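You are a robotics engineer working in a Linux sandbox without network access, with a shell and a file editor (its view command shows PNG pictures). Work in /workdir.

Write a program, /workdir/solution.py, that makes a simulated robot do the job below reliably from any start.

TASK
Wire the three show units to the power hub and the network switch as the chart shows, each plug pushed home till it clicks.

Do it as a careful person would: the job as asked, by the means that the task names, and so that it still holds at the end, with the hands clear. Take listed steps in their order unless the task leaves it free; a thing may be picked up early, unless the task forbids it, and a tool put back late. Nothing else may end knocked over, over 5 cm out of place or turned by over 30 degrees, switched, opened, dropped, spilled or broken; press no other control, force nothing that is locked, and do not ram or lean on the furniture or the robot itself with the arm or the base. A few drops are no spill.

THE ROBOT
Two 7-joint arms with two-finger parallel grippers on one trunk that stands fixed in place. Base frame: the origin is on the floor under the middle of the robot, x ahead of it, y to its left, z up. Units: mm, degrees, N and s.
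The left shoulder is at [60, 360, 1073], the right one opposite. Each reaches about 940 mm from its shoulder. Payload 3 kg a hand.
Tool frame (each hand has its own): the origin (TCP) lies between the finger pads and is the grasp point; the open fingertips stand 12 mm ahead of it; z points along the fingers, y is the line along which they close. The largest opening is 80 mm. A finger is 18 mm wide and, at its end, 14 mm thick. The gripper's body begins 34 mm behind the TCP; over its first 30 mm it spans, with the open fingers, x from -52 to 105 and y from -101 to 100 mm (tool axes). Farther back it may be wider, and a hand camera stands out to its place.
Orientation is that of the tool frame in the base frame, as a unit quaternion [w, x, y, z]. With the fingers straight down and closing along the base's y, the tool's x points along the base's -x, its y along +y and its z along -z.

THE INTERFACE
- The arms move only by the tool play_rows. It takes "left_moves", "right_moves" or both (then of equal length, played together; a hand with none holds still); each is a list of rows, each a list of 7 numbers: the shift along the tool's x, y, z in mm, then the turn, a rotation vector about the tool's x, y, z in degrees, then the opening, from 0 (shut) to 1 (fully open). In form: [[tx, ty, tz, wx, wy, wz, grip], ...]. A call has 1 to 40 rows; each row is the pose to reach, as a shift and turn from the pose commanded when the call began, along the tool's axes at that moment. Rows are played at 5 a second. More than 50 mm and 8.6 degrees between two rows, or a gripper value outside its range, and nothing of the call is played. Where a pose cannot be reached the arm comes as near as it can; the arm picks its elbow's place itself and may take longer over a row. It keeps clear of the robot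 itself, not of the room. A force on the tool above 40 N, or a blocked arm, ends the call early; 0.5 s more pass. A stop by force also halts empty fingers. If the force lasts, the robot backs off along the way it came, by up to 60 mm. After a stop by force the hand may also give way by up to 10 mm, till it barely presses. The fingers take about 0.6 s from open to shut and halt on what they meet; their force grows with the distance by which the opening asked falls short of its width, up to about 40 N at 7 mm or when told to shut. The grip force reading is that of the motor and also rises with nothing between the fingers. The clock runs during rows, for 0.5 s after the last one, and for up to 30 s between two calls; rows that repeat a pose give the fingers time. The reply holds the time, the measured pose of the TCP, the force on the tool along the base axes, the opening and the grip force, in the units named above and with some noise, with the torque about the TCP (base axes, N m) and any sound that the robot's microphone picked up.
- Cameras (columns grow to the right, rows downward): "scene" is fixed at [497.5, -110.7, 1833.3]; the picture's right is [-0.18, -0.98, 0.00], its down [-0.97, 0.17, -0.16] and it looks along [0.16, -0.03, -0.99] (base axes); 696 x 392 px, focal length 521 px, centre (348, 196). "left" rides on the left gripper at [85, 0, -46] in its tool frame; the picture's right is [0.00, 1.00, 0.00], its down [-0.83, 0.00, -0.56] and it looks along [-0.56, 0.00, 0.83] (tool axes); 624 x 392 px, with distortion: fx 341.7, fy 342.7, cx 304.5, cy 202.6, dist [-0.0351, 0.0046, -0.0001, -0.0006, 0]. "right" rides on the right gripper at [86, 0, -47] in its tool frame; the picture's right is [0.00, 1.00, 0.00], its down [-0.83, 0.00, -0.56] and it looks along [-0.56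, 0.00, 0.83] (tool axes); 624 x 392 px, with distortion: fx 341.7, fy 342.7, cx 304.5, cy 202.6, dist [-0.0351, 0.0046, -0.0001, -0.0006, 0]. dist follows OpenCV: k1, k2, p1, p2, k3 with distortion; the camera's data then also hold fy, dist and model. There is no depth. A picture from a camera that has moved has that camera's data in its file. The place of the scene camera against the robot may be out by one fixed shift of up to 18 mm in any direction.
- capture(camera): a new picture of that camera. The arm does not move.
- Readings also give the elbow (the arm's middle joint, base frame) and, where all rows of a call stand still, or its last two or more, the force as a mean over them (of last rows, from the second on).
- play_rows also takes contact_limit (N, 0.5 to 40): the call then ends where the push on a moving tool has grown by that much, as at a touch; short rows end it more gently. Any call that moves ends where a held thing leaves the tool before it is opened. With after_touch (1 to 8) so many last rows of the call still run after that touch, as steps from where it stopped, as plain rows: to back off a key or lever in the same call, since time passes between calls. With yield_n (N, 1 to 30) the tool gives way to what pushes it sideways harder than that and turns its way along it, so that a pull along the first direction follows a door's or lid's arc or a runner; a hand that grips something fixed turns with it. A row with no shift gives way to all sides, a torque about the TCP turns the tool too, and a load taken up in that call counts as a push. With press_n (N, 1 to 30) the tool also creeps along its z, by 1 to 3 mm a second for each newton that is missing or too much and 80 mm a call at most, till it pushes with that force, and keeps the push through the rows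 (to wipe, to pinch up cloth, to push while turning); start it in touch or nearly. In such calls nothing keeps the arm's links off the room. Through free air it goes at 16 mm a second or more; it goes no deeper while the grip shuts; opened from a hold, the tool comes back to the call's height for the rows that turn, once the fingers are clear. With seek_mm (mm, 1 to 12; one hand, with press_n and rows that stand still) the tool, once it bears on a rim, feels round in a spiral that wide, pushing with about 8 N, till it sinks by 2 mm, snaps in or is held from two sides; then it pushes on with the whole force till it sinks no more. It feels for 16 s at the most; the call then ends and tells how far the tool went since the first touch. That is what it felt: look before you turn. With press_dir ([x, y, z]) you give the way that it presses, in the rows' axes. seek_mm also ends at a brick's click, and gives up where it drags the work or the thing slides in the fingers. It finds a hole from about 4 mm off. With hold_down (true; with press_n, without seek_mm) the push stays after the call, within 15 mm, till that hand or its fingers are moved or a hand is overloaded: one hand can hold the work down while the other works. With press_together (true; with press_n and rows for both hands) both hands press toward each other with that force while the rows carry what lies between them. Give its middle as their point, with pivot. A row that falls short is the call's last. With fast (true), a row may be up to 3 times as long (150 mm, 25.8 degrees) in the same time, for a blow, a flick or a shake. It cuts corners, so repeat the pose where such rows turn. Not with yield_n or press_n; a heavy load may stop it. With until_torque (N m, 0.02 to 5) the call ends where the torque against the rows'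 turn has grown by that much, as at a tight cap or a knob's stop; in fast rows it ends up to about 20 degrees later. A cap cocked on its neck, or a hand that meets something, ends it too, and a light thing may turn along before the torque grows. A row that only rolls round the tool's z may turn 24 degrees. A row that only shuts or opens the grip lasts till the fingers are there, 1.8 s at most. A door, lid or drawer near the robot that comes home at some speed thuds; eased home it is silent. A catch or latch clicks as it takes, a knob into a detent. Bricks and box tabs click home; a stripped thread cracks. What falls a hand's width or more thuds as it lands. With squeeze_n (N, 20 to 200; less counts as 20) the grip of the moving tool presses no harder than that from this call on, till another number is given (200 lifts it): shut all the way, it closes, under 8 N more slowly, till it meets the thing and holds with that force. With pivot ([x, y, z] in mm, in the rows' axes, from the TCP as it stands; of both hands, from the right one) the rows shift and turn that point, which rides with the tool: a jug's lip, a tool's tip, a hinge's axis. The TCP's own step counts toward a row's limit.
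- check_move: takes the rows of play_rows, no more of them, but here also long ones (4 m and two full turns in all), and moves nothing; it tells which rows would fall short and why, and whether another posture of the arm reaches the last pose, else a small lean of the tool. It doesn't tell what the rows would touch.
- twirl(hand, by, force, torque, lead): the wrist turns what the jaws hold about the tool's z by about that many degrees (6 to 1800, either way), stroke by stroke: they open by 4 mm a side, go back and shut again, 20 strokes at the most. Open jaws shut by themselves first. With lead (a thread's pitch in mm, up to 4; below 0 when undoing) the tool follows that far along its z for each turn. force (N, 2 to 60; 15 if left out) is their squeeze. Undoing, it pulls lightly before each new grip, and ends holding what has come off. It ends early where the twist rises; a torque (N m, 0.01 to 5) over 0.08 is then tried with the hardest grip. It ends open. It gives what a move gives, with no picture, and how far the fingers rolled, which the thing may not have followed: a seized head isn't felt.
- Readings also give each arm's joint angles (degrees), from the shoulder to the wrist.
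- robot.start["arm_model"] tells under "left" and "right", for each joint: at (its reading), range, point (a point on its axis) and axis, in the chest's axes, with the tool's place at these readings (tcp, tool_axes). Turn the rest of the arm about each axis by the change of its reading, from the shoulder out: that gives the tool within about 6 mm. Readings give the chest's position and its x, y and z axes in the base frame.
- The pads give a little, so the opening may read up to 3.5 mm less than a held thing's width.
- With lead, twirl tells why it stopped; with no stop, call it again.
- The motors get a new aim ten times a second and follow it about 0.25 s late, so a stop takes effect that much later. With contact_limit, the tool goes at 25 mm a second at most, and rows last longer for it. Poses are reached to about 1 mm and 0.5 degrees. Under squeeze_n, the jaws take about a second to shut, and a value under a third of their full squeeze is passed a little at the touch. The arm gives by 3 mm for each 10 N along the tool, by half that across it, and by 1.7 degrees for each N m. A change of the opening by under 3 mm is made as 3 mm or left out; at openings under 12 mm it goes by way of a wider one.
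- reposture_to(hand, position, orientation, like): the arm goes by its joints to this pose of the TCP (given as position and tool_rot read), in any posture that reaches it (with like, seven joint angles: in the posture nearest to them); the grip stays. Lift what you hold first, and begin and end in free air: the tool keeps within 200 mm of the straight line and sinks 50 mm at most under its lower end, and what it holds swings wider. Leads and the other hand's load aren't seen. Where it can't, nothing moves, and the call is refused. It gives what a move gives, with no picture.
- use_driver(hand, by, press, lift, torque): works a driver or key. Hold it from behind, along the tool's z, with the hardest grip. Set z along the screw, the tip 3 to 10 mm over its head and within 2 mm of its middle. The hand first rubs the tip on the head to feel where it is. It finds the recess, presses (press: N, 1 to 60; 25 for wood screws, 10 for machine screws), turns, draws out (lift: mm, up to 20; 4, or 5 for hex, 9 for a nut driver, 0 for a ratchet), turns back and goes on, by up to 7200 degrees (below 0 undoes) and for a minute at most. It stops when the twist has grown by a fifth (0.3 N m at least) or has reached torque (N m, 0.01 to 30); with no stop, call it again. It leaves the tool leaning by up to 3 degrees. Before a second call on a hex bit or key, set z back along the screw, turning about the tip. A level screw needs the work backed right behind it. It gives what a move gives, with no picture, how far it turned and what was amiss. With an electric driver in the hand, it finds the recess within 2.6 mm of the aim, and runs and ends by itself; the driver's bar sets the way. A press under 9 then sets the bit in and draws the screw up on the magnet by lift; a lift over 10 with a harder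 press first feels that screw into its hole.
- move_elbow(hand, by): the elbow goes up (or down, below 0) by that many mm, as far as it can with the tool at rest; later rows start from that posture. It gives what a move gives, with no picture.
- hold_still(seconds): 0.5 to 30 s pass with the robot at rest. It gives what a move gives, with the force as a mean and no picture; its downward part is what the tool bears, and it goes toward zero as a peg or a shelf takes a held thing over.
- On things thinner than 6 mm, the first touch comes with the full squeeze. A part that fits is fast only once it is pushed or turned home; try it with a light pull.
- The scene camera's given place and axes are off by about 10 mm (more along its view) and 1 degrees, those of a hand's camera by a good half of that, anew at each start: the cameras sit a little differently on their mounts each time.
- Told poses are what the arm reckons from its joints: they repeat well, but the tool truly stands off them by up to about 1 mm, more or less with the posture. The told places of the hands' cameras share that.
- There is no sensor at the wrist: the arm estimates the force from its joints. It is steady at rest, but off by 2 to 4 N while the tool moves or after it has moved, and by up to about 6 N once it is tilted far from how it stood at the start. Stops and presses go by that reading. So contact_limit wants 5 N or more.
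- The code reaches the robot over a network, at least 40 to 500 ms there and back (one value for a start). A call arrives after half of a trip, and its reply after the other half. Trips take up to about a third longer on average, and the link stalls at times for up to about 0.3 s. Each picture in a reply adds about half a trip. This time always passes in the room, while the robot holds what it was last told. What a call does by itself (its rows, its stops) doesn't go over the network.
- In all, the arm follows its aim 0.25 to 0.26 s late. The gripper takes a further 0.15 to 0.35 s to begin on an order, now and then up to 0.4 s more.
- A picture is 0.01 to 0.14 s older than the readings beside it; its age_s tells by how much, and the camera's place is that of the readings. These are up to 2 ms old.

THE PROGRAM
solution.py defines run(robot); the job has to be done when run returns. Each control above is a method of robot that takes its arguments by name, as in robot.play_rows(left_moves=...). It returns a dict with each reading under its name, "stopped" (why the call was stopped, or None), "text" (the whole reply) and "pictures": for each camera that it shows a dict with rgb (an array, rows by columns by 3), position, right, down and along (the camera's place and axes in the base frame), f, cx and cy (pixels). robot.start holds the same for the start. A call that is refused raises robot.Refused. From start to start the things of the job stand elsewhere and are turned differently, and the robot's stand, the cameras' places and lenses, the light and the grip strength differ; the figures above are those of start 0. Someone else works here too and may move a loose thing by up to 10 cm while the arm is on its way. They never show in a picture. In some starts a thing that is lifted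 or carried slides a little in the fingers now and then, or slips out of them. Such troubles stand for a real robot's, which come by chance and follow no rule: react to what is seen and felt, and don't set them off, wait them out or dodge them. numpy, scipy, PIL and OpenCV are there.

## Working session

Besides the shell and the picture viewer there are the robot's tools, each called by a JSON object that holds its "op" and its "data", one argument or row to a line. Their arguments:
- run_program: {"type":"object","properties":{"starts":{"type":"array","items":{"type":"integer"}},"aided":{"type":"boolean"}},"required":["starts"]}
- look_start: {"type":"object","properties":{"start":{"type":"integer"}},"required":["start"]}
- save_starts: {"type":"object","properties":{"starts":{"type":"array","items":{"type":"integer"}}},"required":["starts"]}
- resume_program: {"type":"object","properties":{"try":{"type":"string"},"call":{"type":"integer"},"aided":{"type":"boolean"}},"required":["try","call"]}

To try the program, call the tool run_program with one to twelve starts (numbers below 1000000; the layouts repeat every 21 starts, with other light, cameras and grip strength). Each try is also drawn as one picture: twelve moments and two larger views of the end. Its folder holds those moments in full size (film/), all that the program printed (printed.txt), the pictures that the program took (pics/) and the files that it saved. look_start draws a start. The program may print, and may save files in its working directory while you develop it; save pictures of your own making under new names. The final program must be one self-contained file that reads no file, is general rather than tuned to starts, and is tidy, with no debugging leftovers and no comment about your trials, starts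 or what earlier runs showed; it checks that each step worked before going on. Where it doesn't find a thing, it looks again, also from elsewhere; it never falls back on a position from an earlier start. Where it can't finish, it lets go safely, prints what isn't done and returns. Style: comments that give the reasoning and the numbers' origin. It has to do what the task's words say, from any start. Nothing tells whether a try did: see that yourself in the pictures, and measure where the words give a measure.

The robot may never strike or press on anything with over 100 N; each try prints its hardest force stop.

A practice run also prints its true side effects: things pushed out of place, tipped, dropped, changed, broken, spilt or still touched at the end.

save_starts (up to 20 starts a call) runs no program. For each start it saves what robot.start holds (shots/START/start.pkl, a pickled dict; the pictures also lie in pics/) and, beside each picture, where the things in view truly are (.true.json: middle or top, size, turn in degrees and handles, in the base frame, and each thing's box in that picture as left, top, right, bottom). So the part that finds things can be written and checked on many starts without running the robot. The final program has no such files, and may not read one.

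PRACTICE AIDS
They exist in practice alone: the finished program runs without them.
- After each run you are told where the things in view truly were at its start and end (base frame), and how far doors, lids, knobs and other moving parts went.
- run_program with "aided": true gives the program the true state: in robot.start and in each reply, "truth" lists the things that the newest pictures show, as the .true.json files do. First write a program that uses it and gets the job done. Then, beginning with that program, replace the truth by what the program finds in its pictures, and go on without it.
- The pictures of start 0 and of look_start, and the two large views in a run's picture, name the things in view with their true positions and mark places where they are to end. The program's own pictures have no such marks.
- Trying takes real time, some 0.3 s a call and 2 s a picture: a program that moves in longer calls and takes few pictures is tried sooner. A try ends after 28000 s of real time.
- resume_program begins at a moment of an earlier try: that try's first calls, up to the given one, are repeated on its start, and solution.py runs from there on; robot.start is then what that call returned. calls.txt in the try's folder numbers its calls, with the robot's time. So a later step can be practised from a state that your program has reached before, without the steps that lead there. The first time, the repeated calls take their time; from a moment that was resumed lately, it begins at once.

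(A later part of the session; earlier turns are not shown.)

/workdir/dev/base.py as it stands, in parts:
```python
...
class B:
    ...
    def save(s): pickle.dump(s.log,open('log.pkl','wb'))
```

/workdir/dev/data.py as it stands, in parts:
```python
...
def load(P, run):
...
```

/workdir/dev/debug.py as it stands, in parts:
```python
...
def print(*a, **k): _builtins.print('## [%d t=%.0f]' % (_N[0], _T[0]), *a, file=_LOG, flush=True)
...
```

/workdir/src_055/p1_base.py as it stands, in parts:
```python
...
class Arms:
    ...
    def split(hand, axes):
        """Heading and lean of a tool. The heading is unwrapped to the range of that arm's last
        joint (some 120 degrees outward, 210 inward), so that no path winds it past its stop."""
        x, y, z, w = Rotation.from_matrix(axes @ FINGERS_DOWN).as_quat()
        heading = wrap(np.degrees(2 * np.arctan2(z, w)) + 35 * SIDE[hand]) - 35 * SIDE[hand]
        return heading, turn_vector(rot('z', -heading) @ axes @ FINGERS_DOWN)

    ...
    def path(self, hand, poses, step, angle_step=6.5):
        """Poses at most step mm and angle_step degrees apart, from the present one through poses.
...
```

View /workdir/v/a.png

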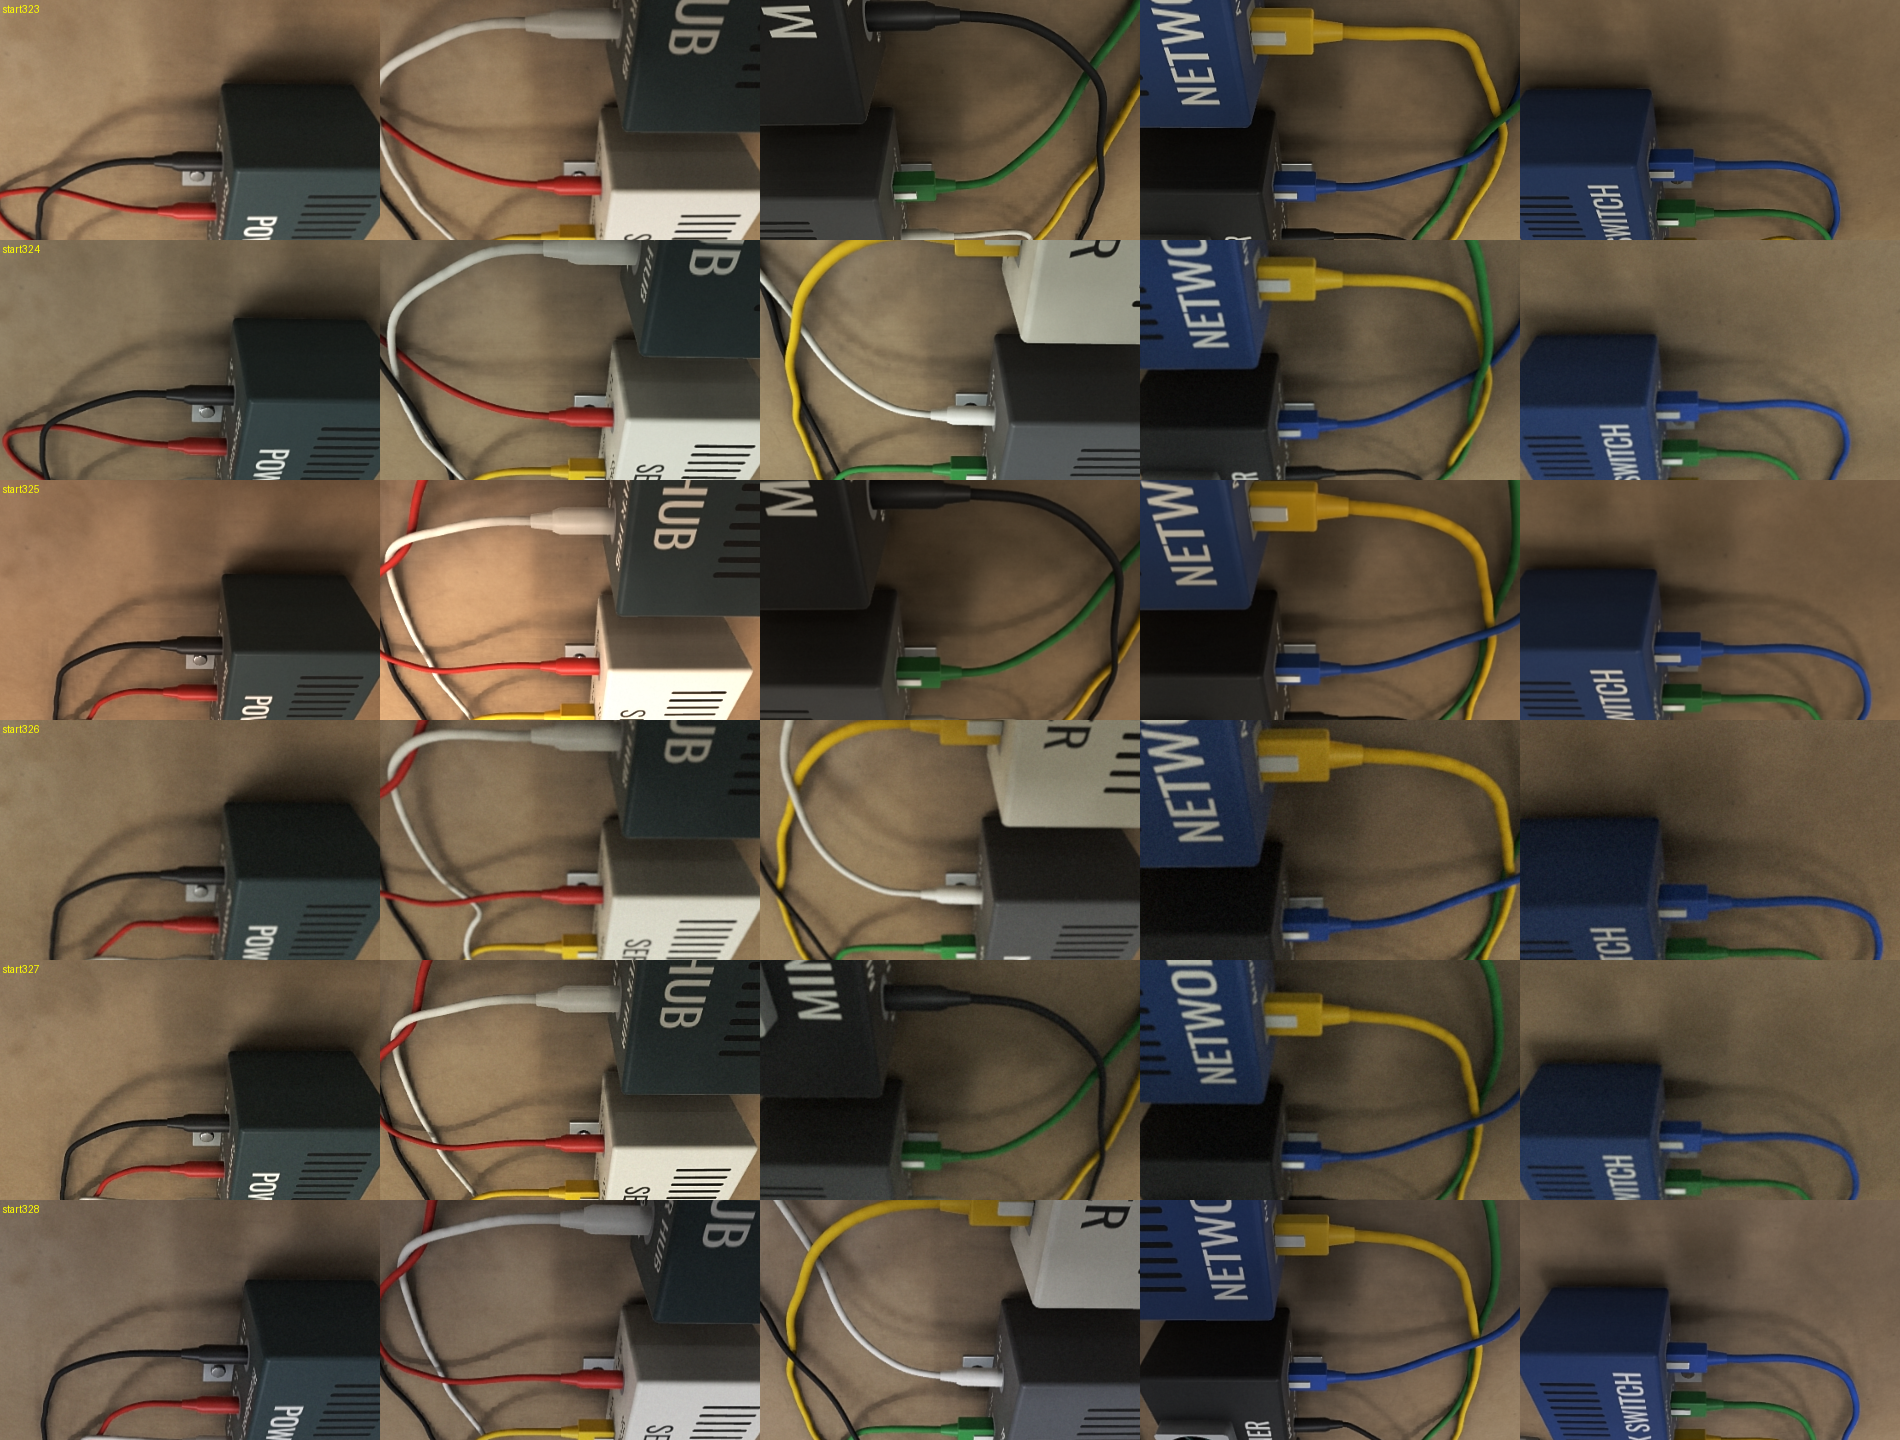

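View /workdir/v/b.png

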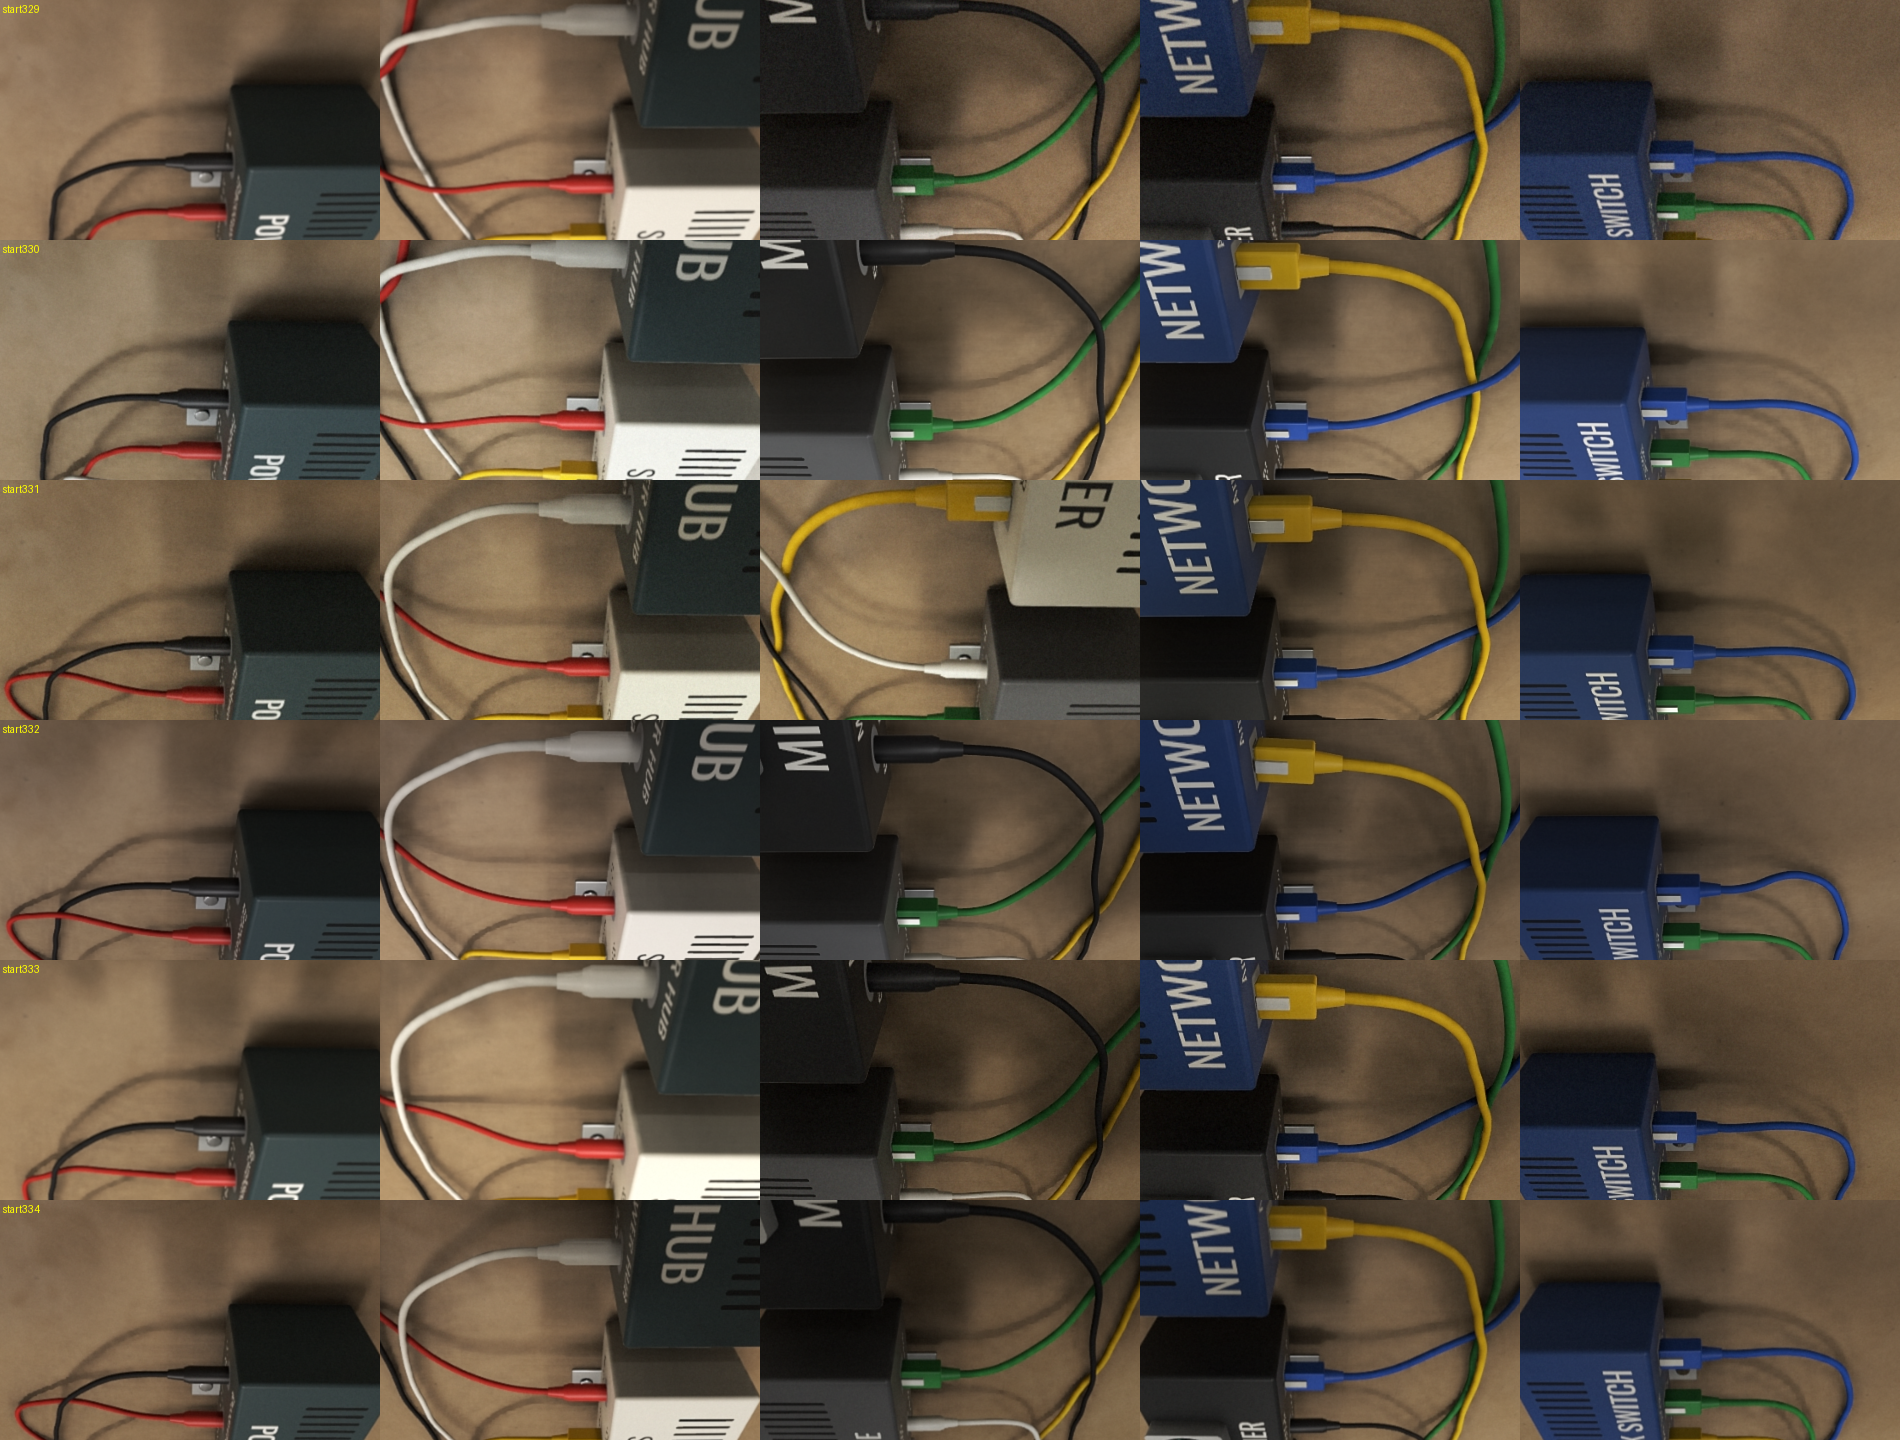

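{"op": "run_program", "data": {
  "starts": [335,336,337,338,339,340,341,342,343,344,345,346]
}}

```text
start 335: the program ran to its end; ended at 989 s after 593 calls; force stops 0; side effects: none; picture: runs/056_start335/film.png
truly, at the start (base frame, mm): red power lead middle [753.0, 133.0, 743.0]; red power plug middle [765.0, 310.0, 745.0], turned -1.0 degrees; red power plug middle [735.0, -44.0, 745.0], turned 175.0 degrees; blue network lead middle [602.0, -211.0, 743.0]; blue network plug middle [623.0, -389.0, 746.0], turned -173.0 degrees; blue network plug middle [581.0, -32.0, 746.0], turned 7.0 degrees; white power lead middle [724.0, 186.0, 743.0]; white power plug middle [690.0, 3.0, 745.0], turned 168.0 degrees; white power plug middle [748.0, 370.0, 745.0], turned -6.0 degrees; yellow network lead middle [662.0, -198.0, 743.0]; yellow network plug middle [664.0, 59.0, 746.0], turned -1.0 degrees; yellow network plug middle [660.0, -456.0, 746.0], turned 179.0 degrees; black power lead middle [706.0, -17.0, 742.0]; black power plug middle [656.0, 274.0, 745.0], turned 10.0 degrees; black power plug middle [756.0, -309.0, 745.0], turned -170.0 degrees; green network lead middle [728.0, -336.0, 743.0]
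truly, at the end (base frame, mm): red power lead middle [704.0, 102.0, 762.0]; red power plug middle [788.0, 190.0, 774.0], turned -90.0 degrees; red power plug middle [788.0, 64.0, 774.0], turned -90.0 degrees; blue network lead middle [701.0, -343.0, 761.0]; blue network plug middle [790.0, -430.0, 775.0], turned -90.0 degrees; blue network plug middle [790.0, -264.0, 775.0], turned -90.0 degrees; white power lead middle [710.0, 45.0, 757.0]; white power plug middle [788.0, -76.0, 774.0], turned -90.0 degrees; white power plug middle [788.0, 150.0, 774.0], turned -90.0 degrees; yellow network lead middle [695.0, -167.0, 758.0]; yellow network plug middle [789.0, 16.0, 775.0], turned -90.0 degrees; yellow network plug middle [789.0, -350.0, 775.0], turned -90.0 degrees; black power lead middle [687.0, -3.0, 747.0]; black power plug middle [788.0, 230.0, 774.0], turned -90.0 degrees; black power plug middle [675.0, -296.0, 746.0], turned 179.0 degrees; green network lead middle [704.0, -254.0, 757.0]
Stopped: the remaining plugs are not in sight. Not plugged in: miner power

start 336: the program ran to its end; ended at 1119 s after 583 calls; force stops 2, the hardest at 40 N; side effects: none; picture: runs/056_start336/film.png
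truly, at the start (base frame, mm): red power lead middle [715.0, 140.0, 744.0]; red power plug middle [664.0, 310.0, 745.0], turned 12.0 degrees; red power plug middle [756.0, -32.0, 745.0], turned -173.0 degrees; blue network lead middle [642.0, -355.0, 744.0]; blue network plug middle [688.0, -528.0, 746.0], turned -168.0 degrees; blue network plug middle [582.0, -186.0, 747.0], turned 23.0 degrees; white power lead middle [713.0, 102.0, 744.0]; white power plug middle [652.0, -73.0, 746.0], turned 162.0 degrees; white power plug middle [764.0, 281.0, 745.0], turned -10.0 degrees; yellow network lead middle [731.0, -223.0, 744.0]; yellow network plug middle [662.0, 24.0, 746.0], turned 17.0 degrees; yellow network plug middle [767.0, -475.0, 746.0], turned -178.0 degrees; black power lead middle [626.0, -93.0, 742.0]; black power plug middle [634.0, 201.0, 745.0], turned -2.0 degrees; black power plug middle [609.0, -386.0, 745.0], turned 179.0 degrees; green network lead middle [736.0, -307.0, 743.0]
truly, at the end (base frame, mm): red power lead middle [697.0, 132.0, 757.0]; red power plug middle [788.0, 190.0, 774.0], turned -90.0 degrees; red power plug middle [788.0, 64.0, 774.0], turned -90.0 degrees; blue network lead middle [701.0, -343.0, 763.0]; blue network plug middle [790.0, -430.0, 775.0], turned -90.0 degrees; blue network plug middle [790.0, -264.0, 775.0], turned -90.0 degrees; white power lead middle [724.0, 22.0, 757.0]; white power plug middle [788.0, -76.0, 774.0], turned 90.0 degrees; white power plug middle [788.0, 150.0, 774.0], turned -90.0 degrees; yellow network lead middle [695.0, -166.0, 756.0]; yellow network plug middle [789.0, 16.0, 775.0], turned -90.0 degrees; yellow network plug middle [790.0, -350.0, 775.0], turned -90.0 degrees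; black power lead middle [688.0, 8.0, 755.0]; black power plug middle [788.0, 230.0, 774.0], turned -90.0 degrees; black power plug middle [788.0, -216.0, 774.0], turned -90.0 degrees; green network lead middle [704.0, -255.0, 757.0]
All twelve plugs clicked and were seen home.

start 337: the program ran to its end; ended at 928 s after 450 calls; force stops 0; side effects: none; picture: runs/056_start337/film.png
truly, at the start (base frame, mm): red power lead middle [716.0, 273.0, 744.0]; red power plug middle [639.0, 432.0, 745.0], turned 29.0 degrees; red power plug middle [750.0, 103.0, 745.0], turned 178.0 degrees; blue network lead middle [616.0, -217.0, 744.0]; blue network plug middle [714.0, -365.0, 746.0], turned -137.0 degrees; blue network plug middle [562.0, -48.0, 747.0], turned 9.0 degrees; white power lead middle [698.0, 242.0, 743.0]; white power plug middle [697.0, 57.0, 745.0], turned -171.0 degrees; white power plug middle [703.0, 427.0, 745.0], turned 6.0 degrees; yellow network lead middle [626.0, 41.0, 745.0]; yellow network plug middle [569.0, 290.0, 746.0], turned 11.0 degrees; yellow network plug middle [735.0, -189.0, 747.0], turned -139.0 degrees; black power lead middle [593.0, 14.0, 742.0]; black power plug middle [629.0, 307.0, 745.0], turned -7.0 degrees; black power plug middle [556.0, -279.0, 745.0], turned 173.0 degrees; green network lead middle [657.0, -213.0, 744.0]
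truly, at the end (base frame, mm): red power lead middle [704.0, 201.0, 760.0]; red power plug middle [788.0, 290.0, 774.0], turned -90.0 degrees; red power plug middle [788.0, 164.0, 774.0], turned -89.0 degrees; blue network lead middle [702.0, -243.0, 758.0]; blue network plug middle [790.0, -330.0, 775.0], turned -90.0 degrees; blue network plug middle [790.0, -164.0, 775.0], turned -90.0 degrees; white power lead middle [710.0, 145.0, 756.0]; white power plug middle [788.0, 24.0, 774.0], turned -90.0 degrees; white power plug middle [788.0, 250.0, 774.0], turned -90.0 degrees; yellow network lead middle [695.0, -66.0, 756.0]; yellow network plug middle [789.0, 116.0, 775.0], turned -90.0 degrees; yellow network plug middle [790.0, -250.0, 775.0], turned -90.0 degrees; black power lead middle [689.0, 107.0, 753.0]; black power plug middle [788.0, 330.0, 774.0], turned -90.0 degrees; black power plug middle [788.0, -116.0, 774.0], turned -90.0 degrees; green network lead middle [704.0, -156.0, 757.0]
All twelve plugs clicked and were seen home.

start 338: the program ran to its end; ended at 999 s after 444 calls; force stops 0; side effects: none; picture: runs/056_start338/film.png
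truly, at the start (base frame, mm): red power lead middle [745.0, 241.0, 743.0]; red power plug middle [731.0, 418.0, 745.0], turned 5.0 degrees; red power plug middle [759.0, 64.0, 745.0], turned -175.0 degrees; blue network lead middle [719.0, -237.0, 745.0]; blue network plug middle [694.0, -414.0, 746.0], turned -180.0 degrees; blue network plug middle [784.0, -72.0, 747.0], turned -28.0 degrees; white power lead middle [683.0, 218.0, 743.0]; white power plug middle [672.0, 33.0, 745.0], turned 178.0 degrees; white power plug middle [687.0, 404.0, 745.0], turned 0.0 degrees; yellow network lead middle [630.0, -37.0, 744.0]; yellow network plug middle [665.0, 218.0, 746.0], turned -6.0 degrees; yellow network plug middle [587.0, -291.0, 747.0], turned 172.0 degrees; black power lead middle [594.0, -64.0, 742.0]; black power plug middle [553.0, 229.0, 745.0], turned 8.0 degrees; black power plug middle [638.0, -355.0, 745.0], turned -177.0 degrees; green network lead middle [743.0, -172.0, 743.0]
truly, at the end (base frame, mm): red power lead middle [705.0, 201.0, 759.0]; red power plug middle [788.0, 164.0, 774.0], turned -89.0 degrees; blue network lead middle [702.0, -243.0, 758.0]; blue network plug middle [789.0, -329.0, 775.0], turned -92.0 degrees; blue network plug middle [789.0, -164.0, 775.0], turned -90.0 degrees; white power lead middle [710.0, 144.0, 757.0]; white power plug middle [788.0, 24.0, 774.0], turned -90.0 degrees; yellow network lead middle [694.0, -68.0, 757.0]; yellow network plug middle [790.0, 116.0, 775.0], turned -90.0 degrees; yellow network plug middle [790.0, -250.0, 775.0], turned -90.0 degrees; black power lead middle [689.0, 107.0, 754.0]; black power plug middle [788.0, -116.0, 774.0], turned -90.0 degrees; green network lead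 middle [704.0, -156.0, 759.0]; green network plug middle [789.0, -24.0, 775.0], turned -90.0 degrees; green network plug middle [790.0, -290.0, 775.0], turned -90.0 degrees
All twelve plugs clicked and were seen home.

start 339: the program ran to its end; ended at 867 s after 443 calls; force stops 0; side effects: none; picture: runs/056_start339/film.png
truly, at the start (base frame, mm): red power lead middle [755.0, 310.0, 743.0]; red power plug middle [751.0, 488.0, 745.0], turned 1.0 degrees; red power plug middle [759.0, 133.0, 745.0], turned -179.0 degrees; blue network lead middle [625.0, -146.0, 744.0]; blue network plug middle [655.0, -323.0, 746.0], turned -174.0 degrees; blue network plug middle [588.0, 29.0, 746.0], turned 11.0 degrees; white power lead middle [689.0, 274.0, 743.0]; white power plug middle [673.0, 89.0, 745.0], turned 175.0 degrees; white power plug middle [705.0, 459.0, 745.0], turned -5.0 degrees; yellow network lead middle [659.0, 57.0, 743.0]; yellow network plug middle [648.0, 314.0, 746.0], turned 3.0 degrees; yellow network plug middle [671.0, -200.0, 746.0], turned -177.0 degrees; black power lead middle [616.0, 87.0, 742.0]; black power plug middle [617.0, 382.0, 745.0], turned -1.0 degrees; black power plug middle [608.0, -208.0, 745.0], turned 178.0 degrees; green network lead middle [732.0, -141.0, 743.0]
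truly, at the end (base frame, mm): red power lead middle [697.0, 282.0, 757.0]; red power plug middle [788.0, 340.0, 774.0], turned -90.0 degrees; red power plug middle [788.0, 214.0, 774.0], turned -90.0 degrees; blue network lead middle [701.0, -194.0, 762.0]; blue network plug middle [790.0, -280.0, 775.0], turned -90.0 degrees; blue network plug middle [789.0, -114.0, 775.0], turned -90.0 degrees; white power lead middle [708.0, 190.0, 759.0]; white power plug middle [788.0, 74.0, 774.0], turned -90.0 degrees; white power plug middle [788.0, 300.0, 774.0], turned -90.0 degrees; yellow network lead middle [695.0, -17.0, 756.0]; yellow network plug middle [790.0, 166.0, 775.0], turned -90.0 degrees; yellow network plug middle [790.0, -200.0, 775.0], turned -90.0 degrees; black power lead middle [689.0, 157.0, 755.0]; black power plug middle [788.0, 380.0, 774.0], turned -90.0 degrees; black power plug middle [788.0, -66.0, 774.0], turned -90.0 degrees; green network lead middle [704.0, -106.0, 757.0]
All twelve plugs clicked and were seen home.

start 340: the program ran to its end; ended at 1251 s after 594 calls; force stops 1, the hardest at 40 N; side effects: none; picture: runs/056_start340/film.png
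truly, at the start (base frame, mm): red power lead middle [693.0, 144.0, 744.0]; red power plug middle [627.0, 310.0, 746.0], turned 22.0 degrees; red power plug middle [753.0, -23.0, 745.0], turned -159.0 degrees; blue network lead middle [682.0, -369.0, 743.0]; blue network plug middle [666.0, -548.0, 746.0], turned 176.0 degrees; blue network plug middle [697.0, -191.0, 746.0], turned -5.0 degrees; white power lead middle [624.0, 142.0, 744.0]; white power plug middle [576.0, -37.0, 746.0], turned 166.0 degrees; white power plug middle [668.0, 323.0, 745.0], turned -10.0 degrees; yellow network lead middle [616.0, -75.0, 743.0]; yellow network plug middle [576.0, 180.0, 746.0], turned 8.0 degrees; yellow network plug middle [654.0, -329.0, 746.0], turned -171.0 degrees; black power lead middle [654.0, -149.0, 744.0]; black power plug middle [593.0, 140.0, 745.0], turned 22.0 degrees; black power plug middle [686.0, -443.0, 746.0], turned -176.0 degrees; green network lead middle [758.0, -332.0, 743.0]
truly, at the end (base frame, mm): red power lead middle [697.0, 131.0, 757.0]; red power plug middle [788.0, 64.0, 774.0], turned -89.0 degrees; blue network lead middle [715.0, -324.0, 756.0]; blue network plug middle [790.0, -430.0, 775.0], turned -90.0 degrees; blue network plug middle [790.0, -264.0, 775.0], turned -91.0 degrees; white power lead middle [707.0, 38.0, 760.0]; white power plug middle [788.0, -76.0, 773.0], turned -91.0 degrees; yellow network lead middle [695.0, -166.0, 756.0]; yellow network plug middle [789.0, 16.0, 775.0], turned -90.0 degrees; black power lead middle [736.0, -31.0, 764.0]; black power plug middle [788.0, -216.0, 774.0], turned -90.0 degrees; green network lead middle [726.0, -269.0, 758.0]; green network plug middle [790.0, -124.0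, 775.0], turned -90.0 degrees
All twelve plugs clicked and were seen home.

start 341: the program ran to its end; ended at 838 s after 463 calls; force stops 0; side effects: none; picture: runs/056_start341/film.png
truly, at the start (base frame, mm): red power lead middle [706.0, 279.0, 743.0]; red power plug middle [730.0, 456.0, 745.0], turned -8.0 degrees; red power plug middle [682.0, 103.0, 745.0], turned 172.0 degrees; blue network lead middle [678.0, -263.0, 743.0]; blue network plug middle [635.0, -436.0, 746.0], turned 161.0 degrees; blue network plug middle [700.0, -85.0, 746.0], turned -3.0 degrees; white power lead middle [589.0, 156.0, 744.0]; white power plug middle [607.0, -28.0, 746.0], turned -173.0 degrees; white power plug middle [573.0, 341.0, 745.0], turned 4.0 degrees; yellow network lead middle [658.0, 31.0, 743.0]; yellow network plug middle [671.0, 288.0, 746.0], turned -3.0 degrees; yellow network plug middle [645.0, -227.0, 746.0], turned 177.0 degrees; black power lead middle [593.0, -21.0, 743.0]; black power plug middle [628.0, 273.0, 745.0], turned -5.0 degrees; green network lead middle [760.0, -163.0, 743.0]; green network plug middle [746.0, 44.0, 746.0], turned 4.0 degrees
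truly, at the end (base frame, mm): red power lead middle [697.0, 232.0, 757.0]; red power plug middle [788.0, 164.0, 774.0], turned -90.0 degrees; blue network lead middle [701.0, -244.0, 763.0]; blue network plug middle [790.0, -330.0, 775.0], turned -90.0 degrees; blue network plug middle [790.0, -164.0, 775.0], turned -90.0 degrees; white power lead middle [707.0, 139.0, 761.0]; white power plug middle [788.0, 24.0, 774.0], turned -90.0 degrees; yellow network lead middle [695.0, -66.0, 755.0]; yellow network plug middle [789.0, 116.0, 775.0], turned -89.0 degrees; yellow network plug middle [790.0, -250.0, 775.0], turned -90.0 degrees; black power lead middle [688.0, 107.0, 755.0]; black power plug middle [788.0, -116.0, 774.0], turned -91.0 degrees; green network lead middle [704.0, -156.0, 757.0]; green network plug middle [790.0, -24.0, 775.0], turned -90.0 degrees; green network plug middle [790.0, -290.0, 775.0], turned -90.0 degrees
All twelve plugs clicked and were seen home.

start 342: the program ran to its end; ended at 894 s after 470 calls; force stops 1, the hardest at 40 N; side effects: none; picture: runs/056_start342/film.png
truly, at the start (base frame, mm): red power lead middle [741.0, 295.0, 743.0]; red power plug middle [726.0, 472.0, 745.0], turned 5.0 degrees; red power plug middle [756.0, 118.0, 745.0], turned -175.0 degrees; blue network lead middle [616.0, -182.0, 744.0]; blue network plug middle [663.0, -355.0, 746.0], turned -166.0 degrees; blue network plug middle [579.0, -7.0, 747.0], turned 7.0 degrees; white power lead middle [662.0, 252.0, 743.0]; white power plug middle [655.0, 67.0, 745.0], turned 173.0 degrees; white power plug middle [646.0, 437.0, 745.0], turned 8.0 degrees; yellow network lead middle [734.0, -4.0, 745.0];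 yellow network plug middle [696.0, 251.0, 747.0], turned 98.0 degrees; yellow network plug middle [775.0, -259.0, 747.0], turned 118.0 degrees; black power lead middle [599.0, 51.0, 742.0]; black power plug middle [591.0, 346.0, 745.0], turned 4.0 degrees; black power plug middle [571.0, -240.0, 745.0], turned 171.0 degrees; green network lead middle [760.0, -203.0, 744.0]
truly, at the end (base frame, mm): red power lead middle [697.0, 283.0, 757.0]; red power plug middle [788.0, 340.0, 774.0], turned -90.0 degrees; red power plug middle [788.0, 214.0, 774.0], turned -89.0 degrees; blue network lead middle [701.0, -196.0, 762.0]; blue network plug middle [790.0, -280.0, 775.0], turned -90.0 degrees; blue network plug middle [790.0, -114.0, 775.0], turned -90.0 degrees; white power lead middle [707.0, 190.0, 762.0]; white power plug middle [788.0, 74.0, 774.0], turned -90.0 degrees; white power plug middle [788.0, 300.0, 774.0], turned -90.0 degrees; yellow network lead middle [695.0, -17.0, 756.0]; yellow network plug middle [789.0, 166.0, 775.0], turned -89.0 degrees; yellow network plug middle [789.0, -200.0, 775.0], turned -90.0 degrees; black power lead middle [688.0, 157.0, 755.0]; black power plug middle [788.0, 380.0, 774.0], turned -90.0 degrees; black power plug middle [788.0, -66.0, 773.0], turned -91.0 degrees; green network lead middle [704.0, -105.0, 757.0]
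All twelve plugs clicked and were seen home.

start 343: the program ran to its end; ended at 969 s after 491 calls; force stops 0; side effects: none; picture: runs/056_start343/film.png
truly, at the start (base frame, mm): red power lead middle [758.0, 311.0, 743.0]; red power plug middle [760.0, 489.0, 745.0], turned 0.0 degrees; red power plug middle [757.0, 133.0, 745.0], turned 180.0 degrees; blue network lead middle [681.0, -180.0, 743.0]; blue network plug middle [682.0, -359.0, 746.0], turned -180.0 degrees; blue network plug middle [681.0, 0.0, 746.0], turned 0.0 degrees; white power lead middle [676.0, 281.0, 743.0]; white power plug middle [690.0, 96.0, 745.0], turned -176.0 degrees; white power plug middle [662.0, 466.0, 745.0], turned 4.0 degrees; yellow network lead middle [658.0, -3.0, 743.0]; yellow network plug middle [653.0, 254.0, 746.0], turned 5.0 degrees; yellow network plug middle [647.0, -260.0, 746.0], turned 177.0 degrees; black power lead middle [625.0, 153.0, 742.0]; black power plug middle [623.0, 449.0, 745.0], turned 1.0 degrees; black power plug middle [628.0, -143.0, 745.0], turned -179.0 degrees; green network lead middle [790.0, -253.0, 745.0]
truly, at the end (base frame, mm): red power lead middle [697.0, 283.0, 757.0]; red power plug middle [788.0, 340.0, 774.0], turned -90.0 degrees; red power plug middle [788.0, 214.0, 774.0], turned -90.0 degrees; blue network lead middle [702.0, -194.0, 759.0]; blue network plug middle [790.0, -280.0, 775.0], turned -90.0 degrees; blue network plug middle [790.0, -114.0, 775.0], turned -90.0 degrees; white power lead middle [707.0, 190.0, 759.0]; white power plug middle [788.0, 74.0, 773.0], turned -90.0 degrees; white power plug middle [788.0, 300.0, 774.0], turned -90.0 degrees; yellow network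 lead middle [695.0, -17.0, 757.0]; yellow network plug middle [790.0, 166.0, 775.0], turned -90.0 degrees; yellow network plug middle [790.0, -200.0, 775.0], turned -90.0 degrees; black power lead middle [688.0, 159.0, 755.0]; black power plug middle [788.0, 380.0, 774.0], turned -90.0 degrees; black power plug middle [788.0, -66.0, 774.0], turned -90.0 degrees; green network lead middle [704.0, -106.0, 757.0]
All twelve plugs clicked and were seen home.

start 344: the program ran to its end; ended at 870 s after 439 calls; force stops 0; side effects: none; picture: runs/056_start344/film.png
truly, at the start (base frame, mm): red power lead middle [776.0, 271.0, 743.0]; red power plug middle [821.0, 443.0, 745.0], turned -14.0 degrees; red power plug middle [735.0, 98.0, 745.0], turned 166.0 degrees; blue network lead middle [674.0, -189.0, 743.0]; blue network plug middle [655.0, -367.0, 746.0], turned 178.0 degrees; blue network plug middle [691.0, -10.0, 746.0], turned -1.0 degrees; white power lead middle [662.0, 238.0, 743.0]; white power plug middle [674.0, 53.0, 745.0], turned -176.0 degrees; white power plug middle [650.0, 423.0, 745.0], turned 4.0 degrees; yellow network lead middle [570.0, 45.0, 744.0]; yellow network plug middle [554.0, 300.0, 746.0], turned 0.0 degrees; yellow network plug middle [553.0, -206.0, 746.0], turned 163.0 degrees; black power lead middle [620.0, 9.0, 742.0]; black power plug middle [623.0, 303.0, 745.0], turned 10.0 degrees; black power plug middle [620.0, -286.0, 745.0], turned 180.0 degrees; green network lead middle [655.0, -157.0, 745.0]
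truly, at the end (base frame, mm): red power lead middle [704.0, 202.0, 759.0]; red power plug middle [788.0, 290.0, 774.0], turned -90.0 degrees; red power plug middle [788.0, 164.0, 774.0], turned -89.0 degrees; blue network lead middle [705.0, -236.0, 758.0]; blue network plug middle [789.0, -330.0, 775.0], turned -90.0 degrees; blue network plug middle [790.0, -164.0, 775.0], turned -90.0 degrees; white power lead middle [710.0, 145.0, 757.0]; white power plug middle [788.0, 24.0, 774.0], turned -91.0 degrees; white power plug middle [788.0, 250.0, 774.0], turned -90.0 degrees; yellow network lead middle [698.0, -78.0, 756.0]; yellow network plug middle [789.0, 116.0, 775.0], turned -89.0 degrees; yellow network plug middle [790.0, -250.0, 775.0], turned -90.0 degrees; black power lead middle [688.0, 107.0, 753.0]; black power plug middle [788.0, 330.0, 774.0], turned -90.0 degrees; black power plug middle [788.0, -116.0, 774.0], turned -90.0 degrees; green network lead middle [705.0, -162.0, 759.0]
All twelve plugs clicked and were seen home.

start 345: the program ran to its end; ended at 1206 s after 575 calls; force stops 0; side effects: none; picture: runs/056_start345/film.png
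truly, at the start (base frame, mm): red power lead middle [763.0, 249.0, 743.0]; red power plug middle [767.0, 427.0, 745.0], turned -1.0 degrees; red power plug middle [758.0, 71.0, 745.0], turned 179.0 degrees; blue network lead middle [739.0, -229.0, 770.0]; blue network plug middle [661.0, -385.0, 747.0], turned 159.0 degrees; blue network plug middle [837.0, -88.0, 810.0], turned -39.0 degrees; white power lead middle [642.0, 177.0, 743.0]; white power plug middle [648.0, -7.0, 745.0], turned -167.0 degrees; white power plug middle [667.0, 361.0, 745.0], turned -11.0 degrees; yellow network lead middle [704.0, 43.0, 743.0]; yellow network plug middle [746.0, 297.0, 746.0], turned -9.0 degrees; yellow network plug middle [662.0, -211.0, 746.0], turned 170.0 degrees; black power lead middle [634.0, -107.0, 743.0]; black power plug middle [607.0, 184.0, 745.0], turned 23.0 degrees; black power plug middle [631.0, -402.0, 745.0], turned -177.0 degrees; green network lead middle [620.0, -125.0, 745.0]
truly, at the end (base frame, mm): red power lead middle [697.0, 232.0, 756.0]; red power plug middle [788.0, 290.0, 774.0], turned -90.0 degrees; red power plug middle [788.0, 164.0, 774.0], turned -90.0 degrees; blue network lead middle [702.0, -244.0, 757.0]; blue network plug middle [790.0, -330.0, 775.0], turned -90.0 degrees; blue network plug middle [790.0, -164.0, 775.0], turned -90.0 degrees; white power lead middle [714.0, 152.0, 765.0]; white power plug middle [788.0, 24.0, 774.0], turned -91.0 degrees; white power plug middle [788.0, 250.0, 774.0], turned -89.0 degrees; yellow network lead middle [695.0, -65.0, 756.0]; yellow network plug middle [789.0, 116.0, 774.0], turned -90.0 degrees; yellow network plug middle [790.0, -250.0, 775.0], turned -90.0 degrees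; black power lead middle [716.0, 90.0, 759.0]; black power plug middle [788.0, 330.0, 774.0], turned -90.0 degrees; black power plug middle [788.0, -116.0, 774.0], turned -90.0 degrees; green network lead middle [703.0, -156.0, 761.0]
All twelve plugs clicked and were seen home.

start 346: the program ran to its end; ended at 979 s after 511 calls; force stops 1, the hardest at 40 N; side effects: none; picture: runs/056_start346/film.png
truly, at the start (base frame, mm): red power lead middle [748.0, 203.0, 743.0]; red power plug middle [740.0, 380.0, 745.0], turned 2.0 degrees; red power plug middle [755.0, 25.0, 745.0], turned -178.0 degrees; blue network lead middle [600.0, -157.0, 743.0]; blue network plug middle [621.0, -335.0, 746.0], turned -173.0 degrees; blue network plug middle [580.0, 21.0, 750.0], turned 7.0 degrees; white power lead middle [706.0, 198.0, 743.0]; white power plug middle [712.0, 12.0, 745.0], turned -178.0 degrees; white power plug middle [700.0, 384.0, 745.0], turned 2.0 degrees; yellow network lead middle [661.0, -9.0, 743.0]; yellow network plug middle [664.0, 249.0, 746.0], turned -1.0 degrees; yellow network plug middle [658.0, -266.0, 746.0], turned 179.0 degrees; black power lead middle [568.0, -47.0, 742.0]; black power plug middle [616.0, 245.0, 745.0], turned -6.0 degrees; black power plug middle [553.0, -339.0, 745.0], turned -172.0 degrees; green network lead middle [725.0, -265.0, 743.0]
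truly, at the end (base frame, mm): red power lead middle [704.0, 151.0, 760.0]; red power plug middle [788.0, 240.0, 774.0], turned -90.0 degrees; red power plug middle [788.0, 114.0, 774.0], turned -90.0 degrees; blue network lead middle [701.0, -293.0, 763.0]; blue network plug middle [790.0, -380.0, 775.0], turned -90.0 degrees; blue network plug middle [790.0, -214.0, 775.0], turned -90.0 degrees; white power lead middle [710.0, 95.0, 758.0]; white power plug middle [788.0, -26.0, 774.0], turned -90.0 degrees; white power plug middle [788.0, 200.0, 774.0], turned -90.0 degrees; yellow network lead middle [695.0, -117.0, 755.0]; yellow network plug middle [790.0, 66.0, 775.0], turned -90.0 degrees; yellow network plug middle [790.0, -300.0, 775.0], turned -90.0 degrees; black power lead middle [690.0, 57.0, 754.0]; black power plug middle [788.0, 280.0, 774.0], turned -90.0 degrees; black power plug middle [788.0, -166.0, 774.0], turned -90.0 degrees; green network lead middle [704.0, -206.0, 757.0]
All twelve plugs clicked and were seen home.
```

```bash
cd /workdir && ls runs/056_start335/pics/*.png | sed 's/.*\///' | sort -n | tr '\n' ' ' | tail -c 1800; echo; tail -130 runs/056_start335/calls.txt | awk '{printf "%s:%s ", $1, substr($4,1,4)}'; echo; cat $(ls runs/056_start335/pics/*.json | tail -1); cat dev/data.py
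```

```text
ght.png 377_left.png 378_right.png 381_right.png 384_right.png 386_right.png 388_left.png 389_right.png 391_left.png 392_right.png 394_left.png 395_right.png 397_left.png 398_right.png 401_right.png 403_right.png 405_right.png 419_left.png 420_right.png 422_left.png 423_right.png 425_left.png 426_right.png 428_left.png 429_right.png 433_right.png 435_right.png 437_right.png 451_left.png 452_right.png 454_left.png 455_right.png 457_left.png 458_right.png 460_left.png 461_right.png 464_left.png 466_left.png 468_left.png 470_left.png 471_right.png 473_left.png 474_right.png 476_left.png 477_right.png 479_left.png 480_right.png 483_left.png 485_left.png 487_left.png 490_left.png 493_right.png 495_right.png 497_right.png 499_right.png 501_right.png 503_right.png 505_left.png 506_right.png 508_left.png 509_right.png 511_left.png 512_right.png 514_left.png 515_right.png 518_left.png 521_left.png 523_left.png 525_left.png 528_right.png 530_right.png 532_right.png 534_right.png 536_right.png 538_right.png 540_left.png 541_right.png 543_left.png 544_right.png 546_left.png 547_right.png 549_left.png 550_right.png 553_right.png 555_right.png 558_right.png 560_left.png 561_right.png 563_left.png 564_right.png 566_left.png 567_right.png 569_left.png 570_right.png 573_left.png 575_left.png 577_left.png 579_left.png 582_right.png 584_right.png 586_right.png 588_right.png 590_right.png 592_right.png 595_left.png 596_right.png 598_left.png 599_right.png 601_left.png 602_right.png 604_left.png 605_right.png 607_right.png 609_right.png 611_right.png 613_left.png 614_right.png 616_left.png 617_right.png 619_left.png 620_right.png 622_left.png 623_right.png 626_left.png 628_left.png 630_left.png 632_left.png 636_right.png 638_right.png 640_right.png 642_right.png 644_right.png 646_right.png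 
464:capt 465:capt 466:play 467:play 468:capt 469:play 470:capt 471:play 472:capt 473:play 474:capt 475:play 476:play 477:capt 478:play 479:capt 480:play 481:capt 482:play 483:capt 484:play 485:capt 486:play 487:capt 488:play 489:capt 490:capt 491:play 492:capt 493:capt 494:play 495:capt 496:capt 497:play 498:capt 499:capt 500:play 501:play 502:capt 503:play 504:capt 505:play 506:capt 507:play 508:capt 509:capt 510:play 511:capt 512:capt 513:play 514:capt 515:capt 516:play 517:capt 518:capt 519:play 520:play 521:capt 522:play 523:capt 524:play 525:capt 526:play 527:capt 528:play 529:play 530:capt 531:play 532:capt 533:play 534:capt 535:play 536:capt 537:play 538:capt 539:play 540:capt 541:play 542:capt 543:capt 544:play 545:capt 546:capt 547:play 548:capt 549:capt 550:play 551:capt 552:capt 553:play 554:capt 555:play 556:capt 557:play 558:capt 559:play 560:capt 561:capt 562:play 563:capt 564:capt 565:play 566:capt 567:capt 568:play 569:capt 570:capt 571:play 572:play 573:capt 574:play 575:capt 576:play 577:capt 578:play 579:capt 580:play 581:play 582:capt 583:play 584:capt 585:play 586:capt 587:play 588:capt 589:play 590:capt 591:play 592:capt 593:play 
{"position": [774.4, -484.9, 921.7], "right": [-1.0, -0.0023, -0.001], "down": [-0.0025, 0.8254, 0.5645], "along": [-0.0006, 0.5645, -0.8254], "f": 341.7, "cx": 304.5, "cy": 202.6, "fy": 342.7, "dist": [-0.0351, 0.0046, -0.0001, -0.0006, 0], "model": "radial", "age_s": 0.037}"""Load a run's views with the production classes."""
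import pickle, glob, os, sys, numpy as np, cv2
from PIL import Image
def prod(parts=('p1_base','p2_row','p3_see','p4_plan','p5_job')):
    g = {'__name__': 'prod'}
    import types
    m = types.ModuleType('prod'); sys.modules['prod'] = m
    for p in parts:
        f = f'/workdir/src/{p}.py'
        if os.path.exists(f): exec(compile(open(f).read(), f, 'exec'), m.__dict__)
    return m
def load(P, run):
    d = pickle.load(open(f'/workdir/runs/{run}/log.pkl', 'rb'))
    pics = [f for f in sorted(glob.glob(f'/workdir/runs/{run}/pics/*.png'), key=lambda f: int(os.path.basename(f).split('_')[0])) if not os.path.basename(f).startswith('000')]
    pics = pics[len(pics) - len(d["views"]):]
    views = []
    for v, f in zip(d['views'], pics):
        shot = dict(v['shot'], rgb=np.array(Image.open(f).convert('RGB')))
        w = P.View(shot, v['fix']); w.__dict__.update({k: v[k] for k in ('hand', 'tool', 'gap', 'who', 'truth', 'tag', 'n')}); w.file = f
        views.append(w)
    rows = {h: P.Row(*r) for h, r in d['rows'].items()}
    return views, rows, d.get('extra')
```

View /workdir/runs/056_start335/film.png

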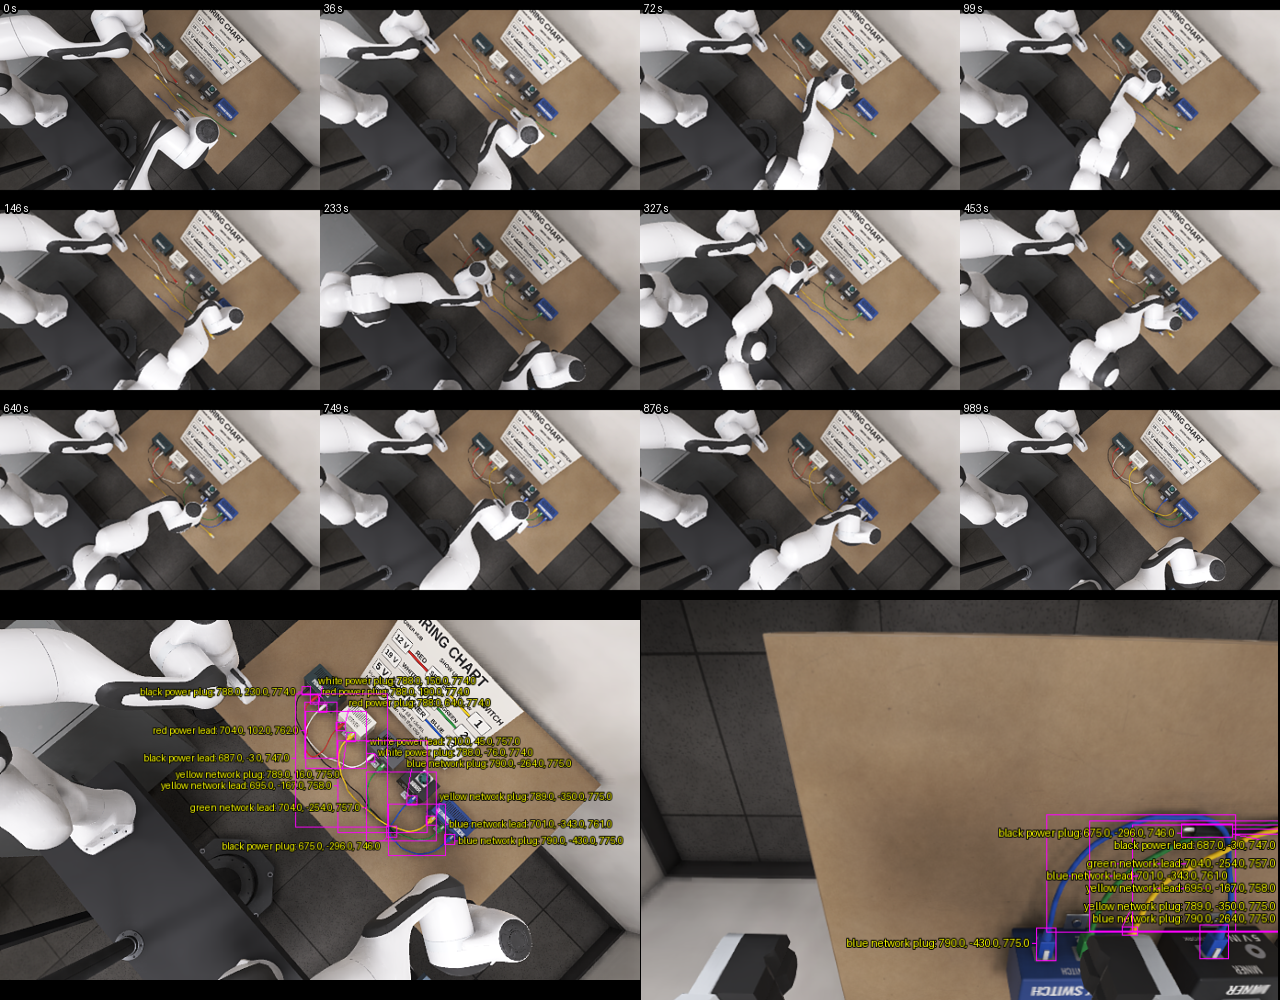

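```bash
cd /workdir && python3 - <<'E'
import glob,os,json,numpy as np
from PIL import Image, ImageDraw
r='/workdir/runs/056_start335'
pics=sorted(glob.glob(r+'/pics/*.png'),key=lambda f:int(os.path.basename(f).split('_')[0]))
P=np.array([675,-296,746.])
tiles=[]
for p in pics:
    n=int(os.path.basename(p).split('_')[0])
    if 'right' not in p or n<330: continue
    j=json.load(open(p[:-4]+'.json'))
    d=P-np.array(j['position']); x,y,z=d@j['right'],d@j['down'],d@j['along']
    u,v=j['cx']+j['f']*x/z,j['cy']+j['f']*y/z
    if z>0 and 20<u<604 and 20<v<372:
        h=int(70*j['f']/z)
        t=Image.open(p).convert('RGB').crop((int(u-h),int(v-h*.7),int(u+h),int(v+h*.7))).resize((240,168),Image.BICUBIC)
        ImageDraw.Draw(t).text((3,3),'%d z%.0f'%(n,z),fill=(255,255,0)); tiles.append(t)
print(len(tiles))
tiles=tiles[:56]
im=Image.new('RGB',(7*240,168*((len(tiles)+6)//7)))
for i,t in enumerate(tiles): im.paste(t,(240*(i%7),168*(i//7)))
im.save('v/a.png')
E
```

```text
58
```

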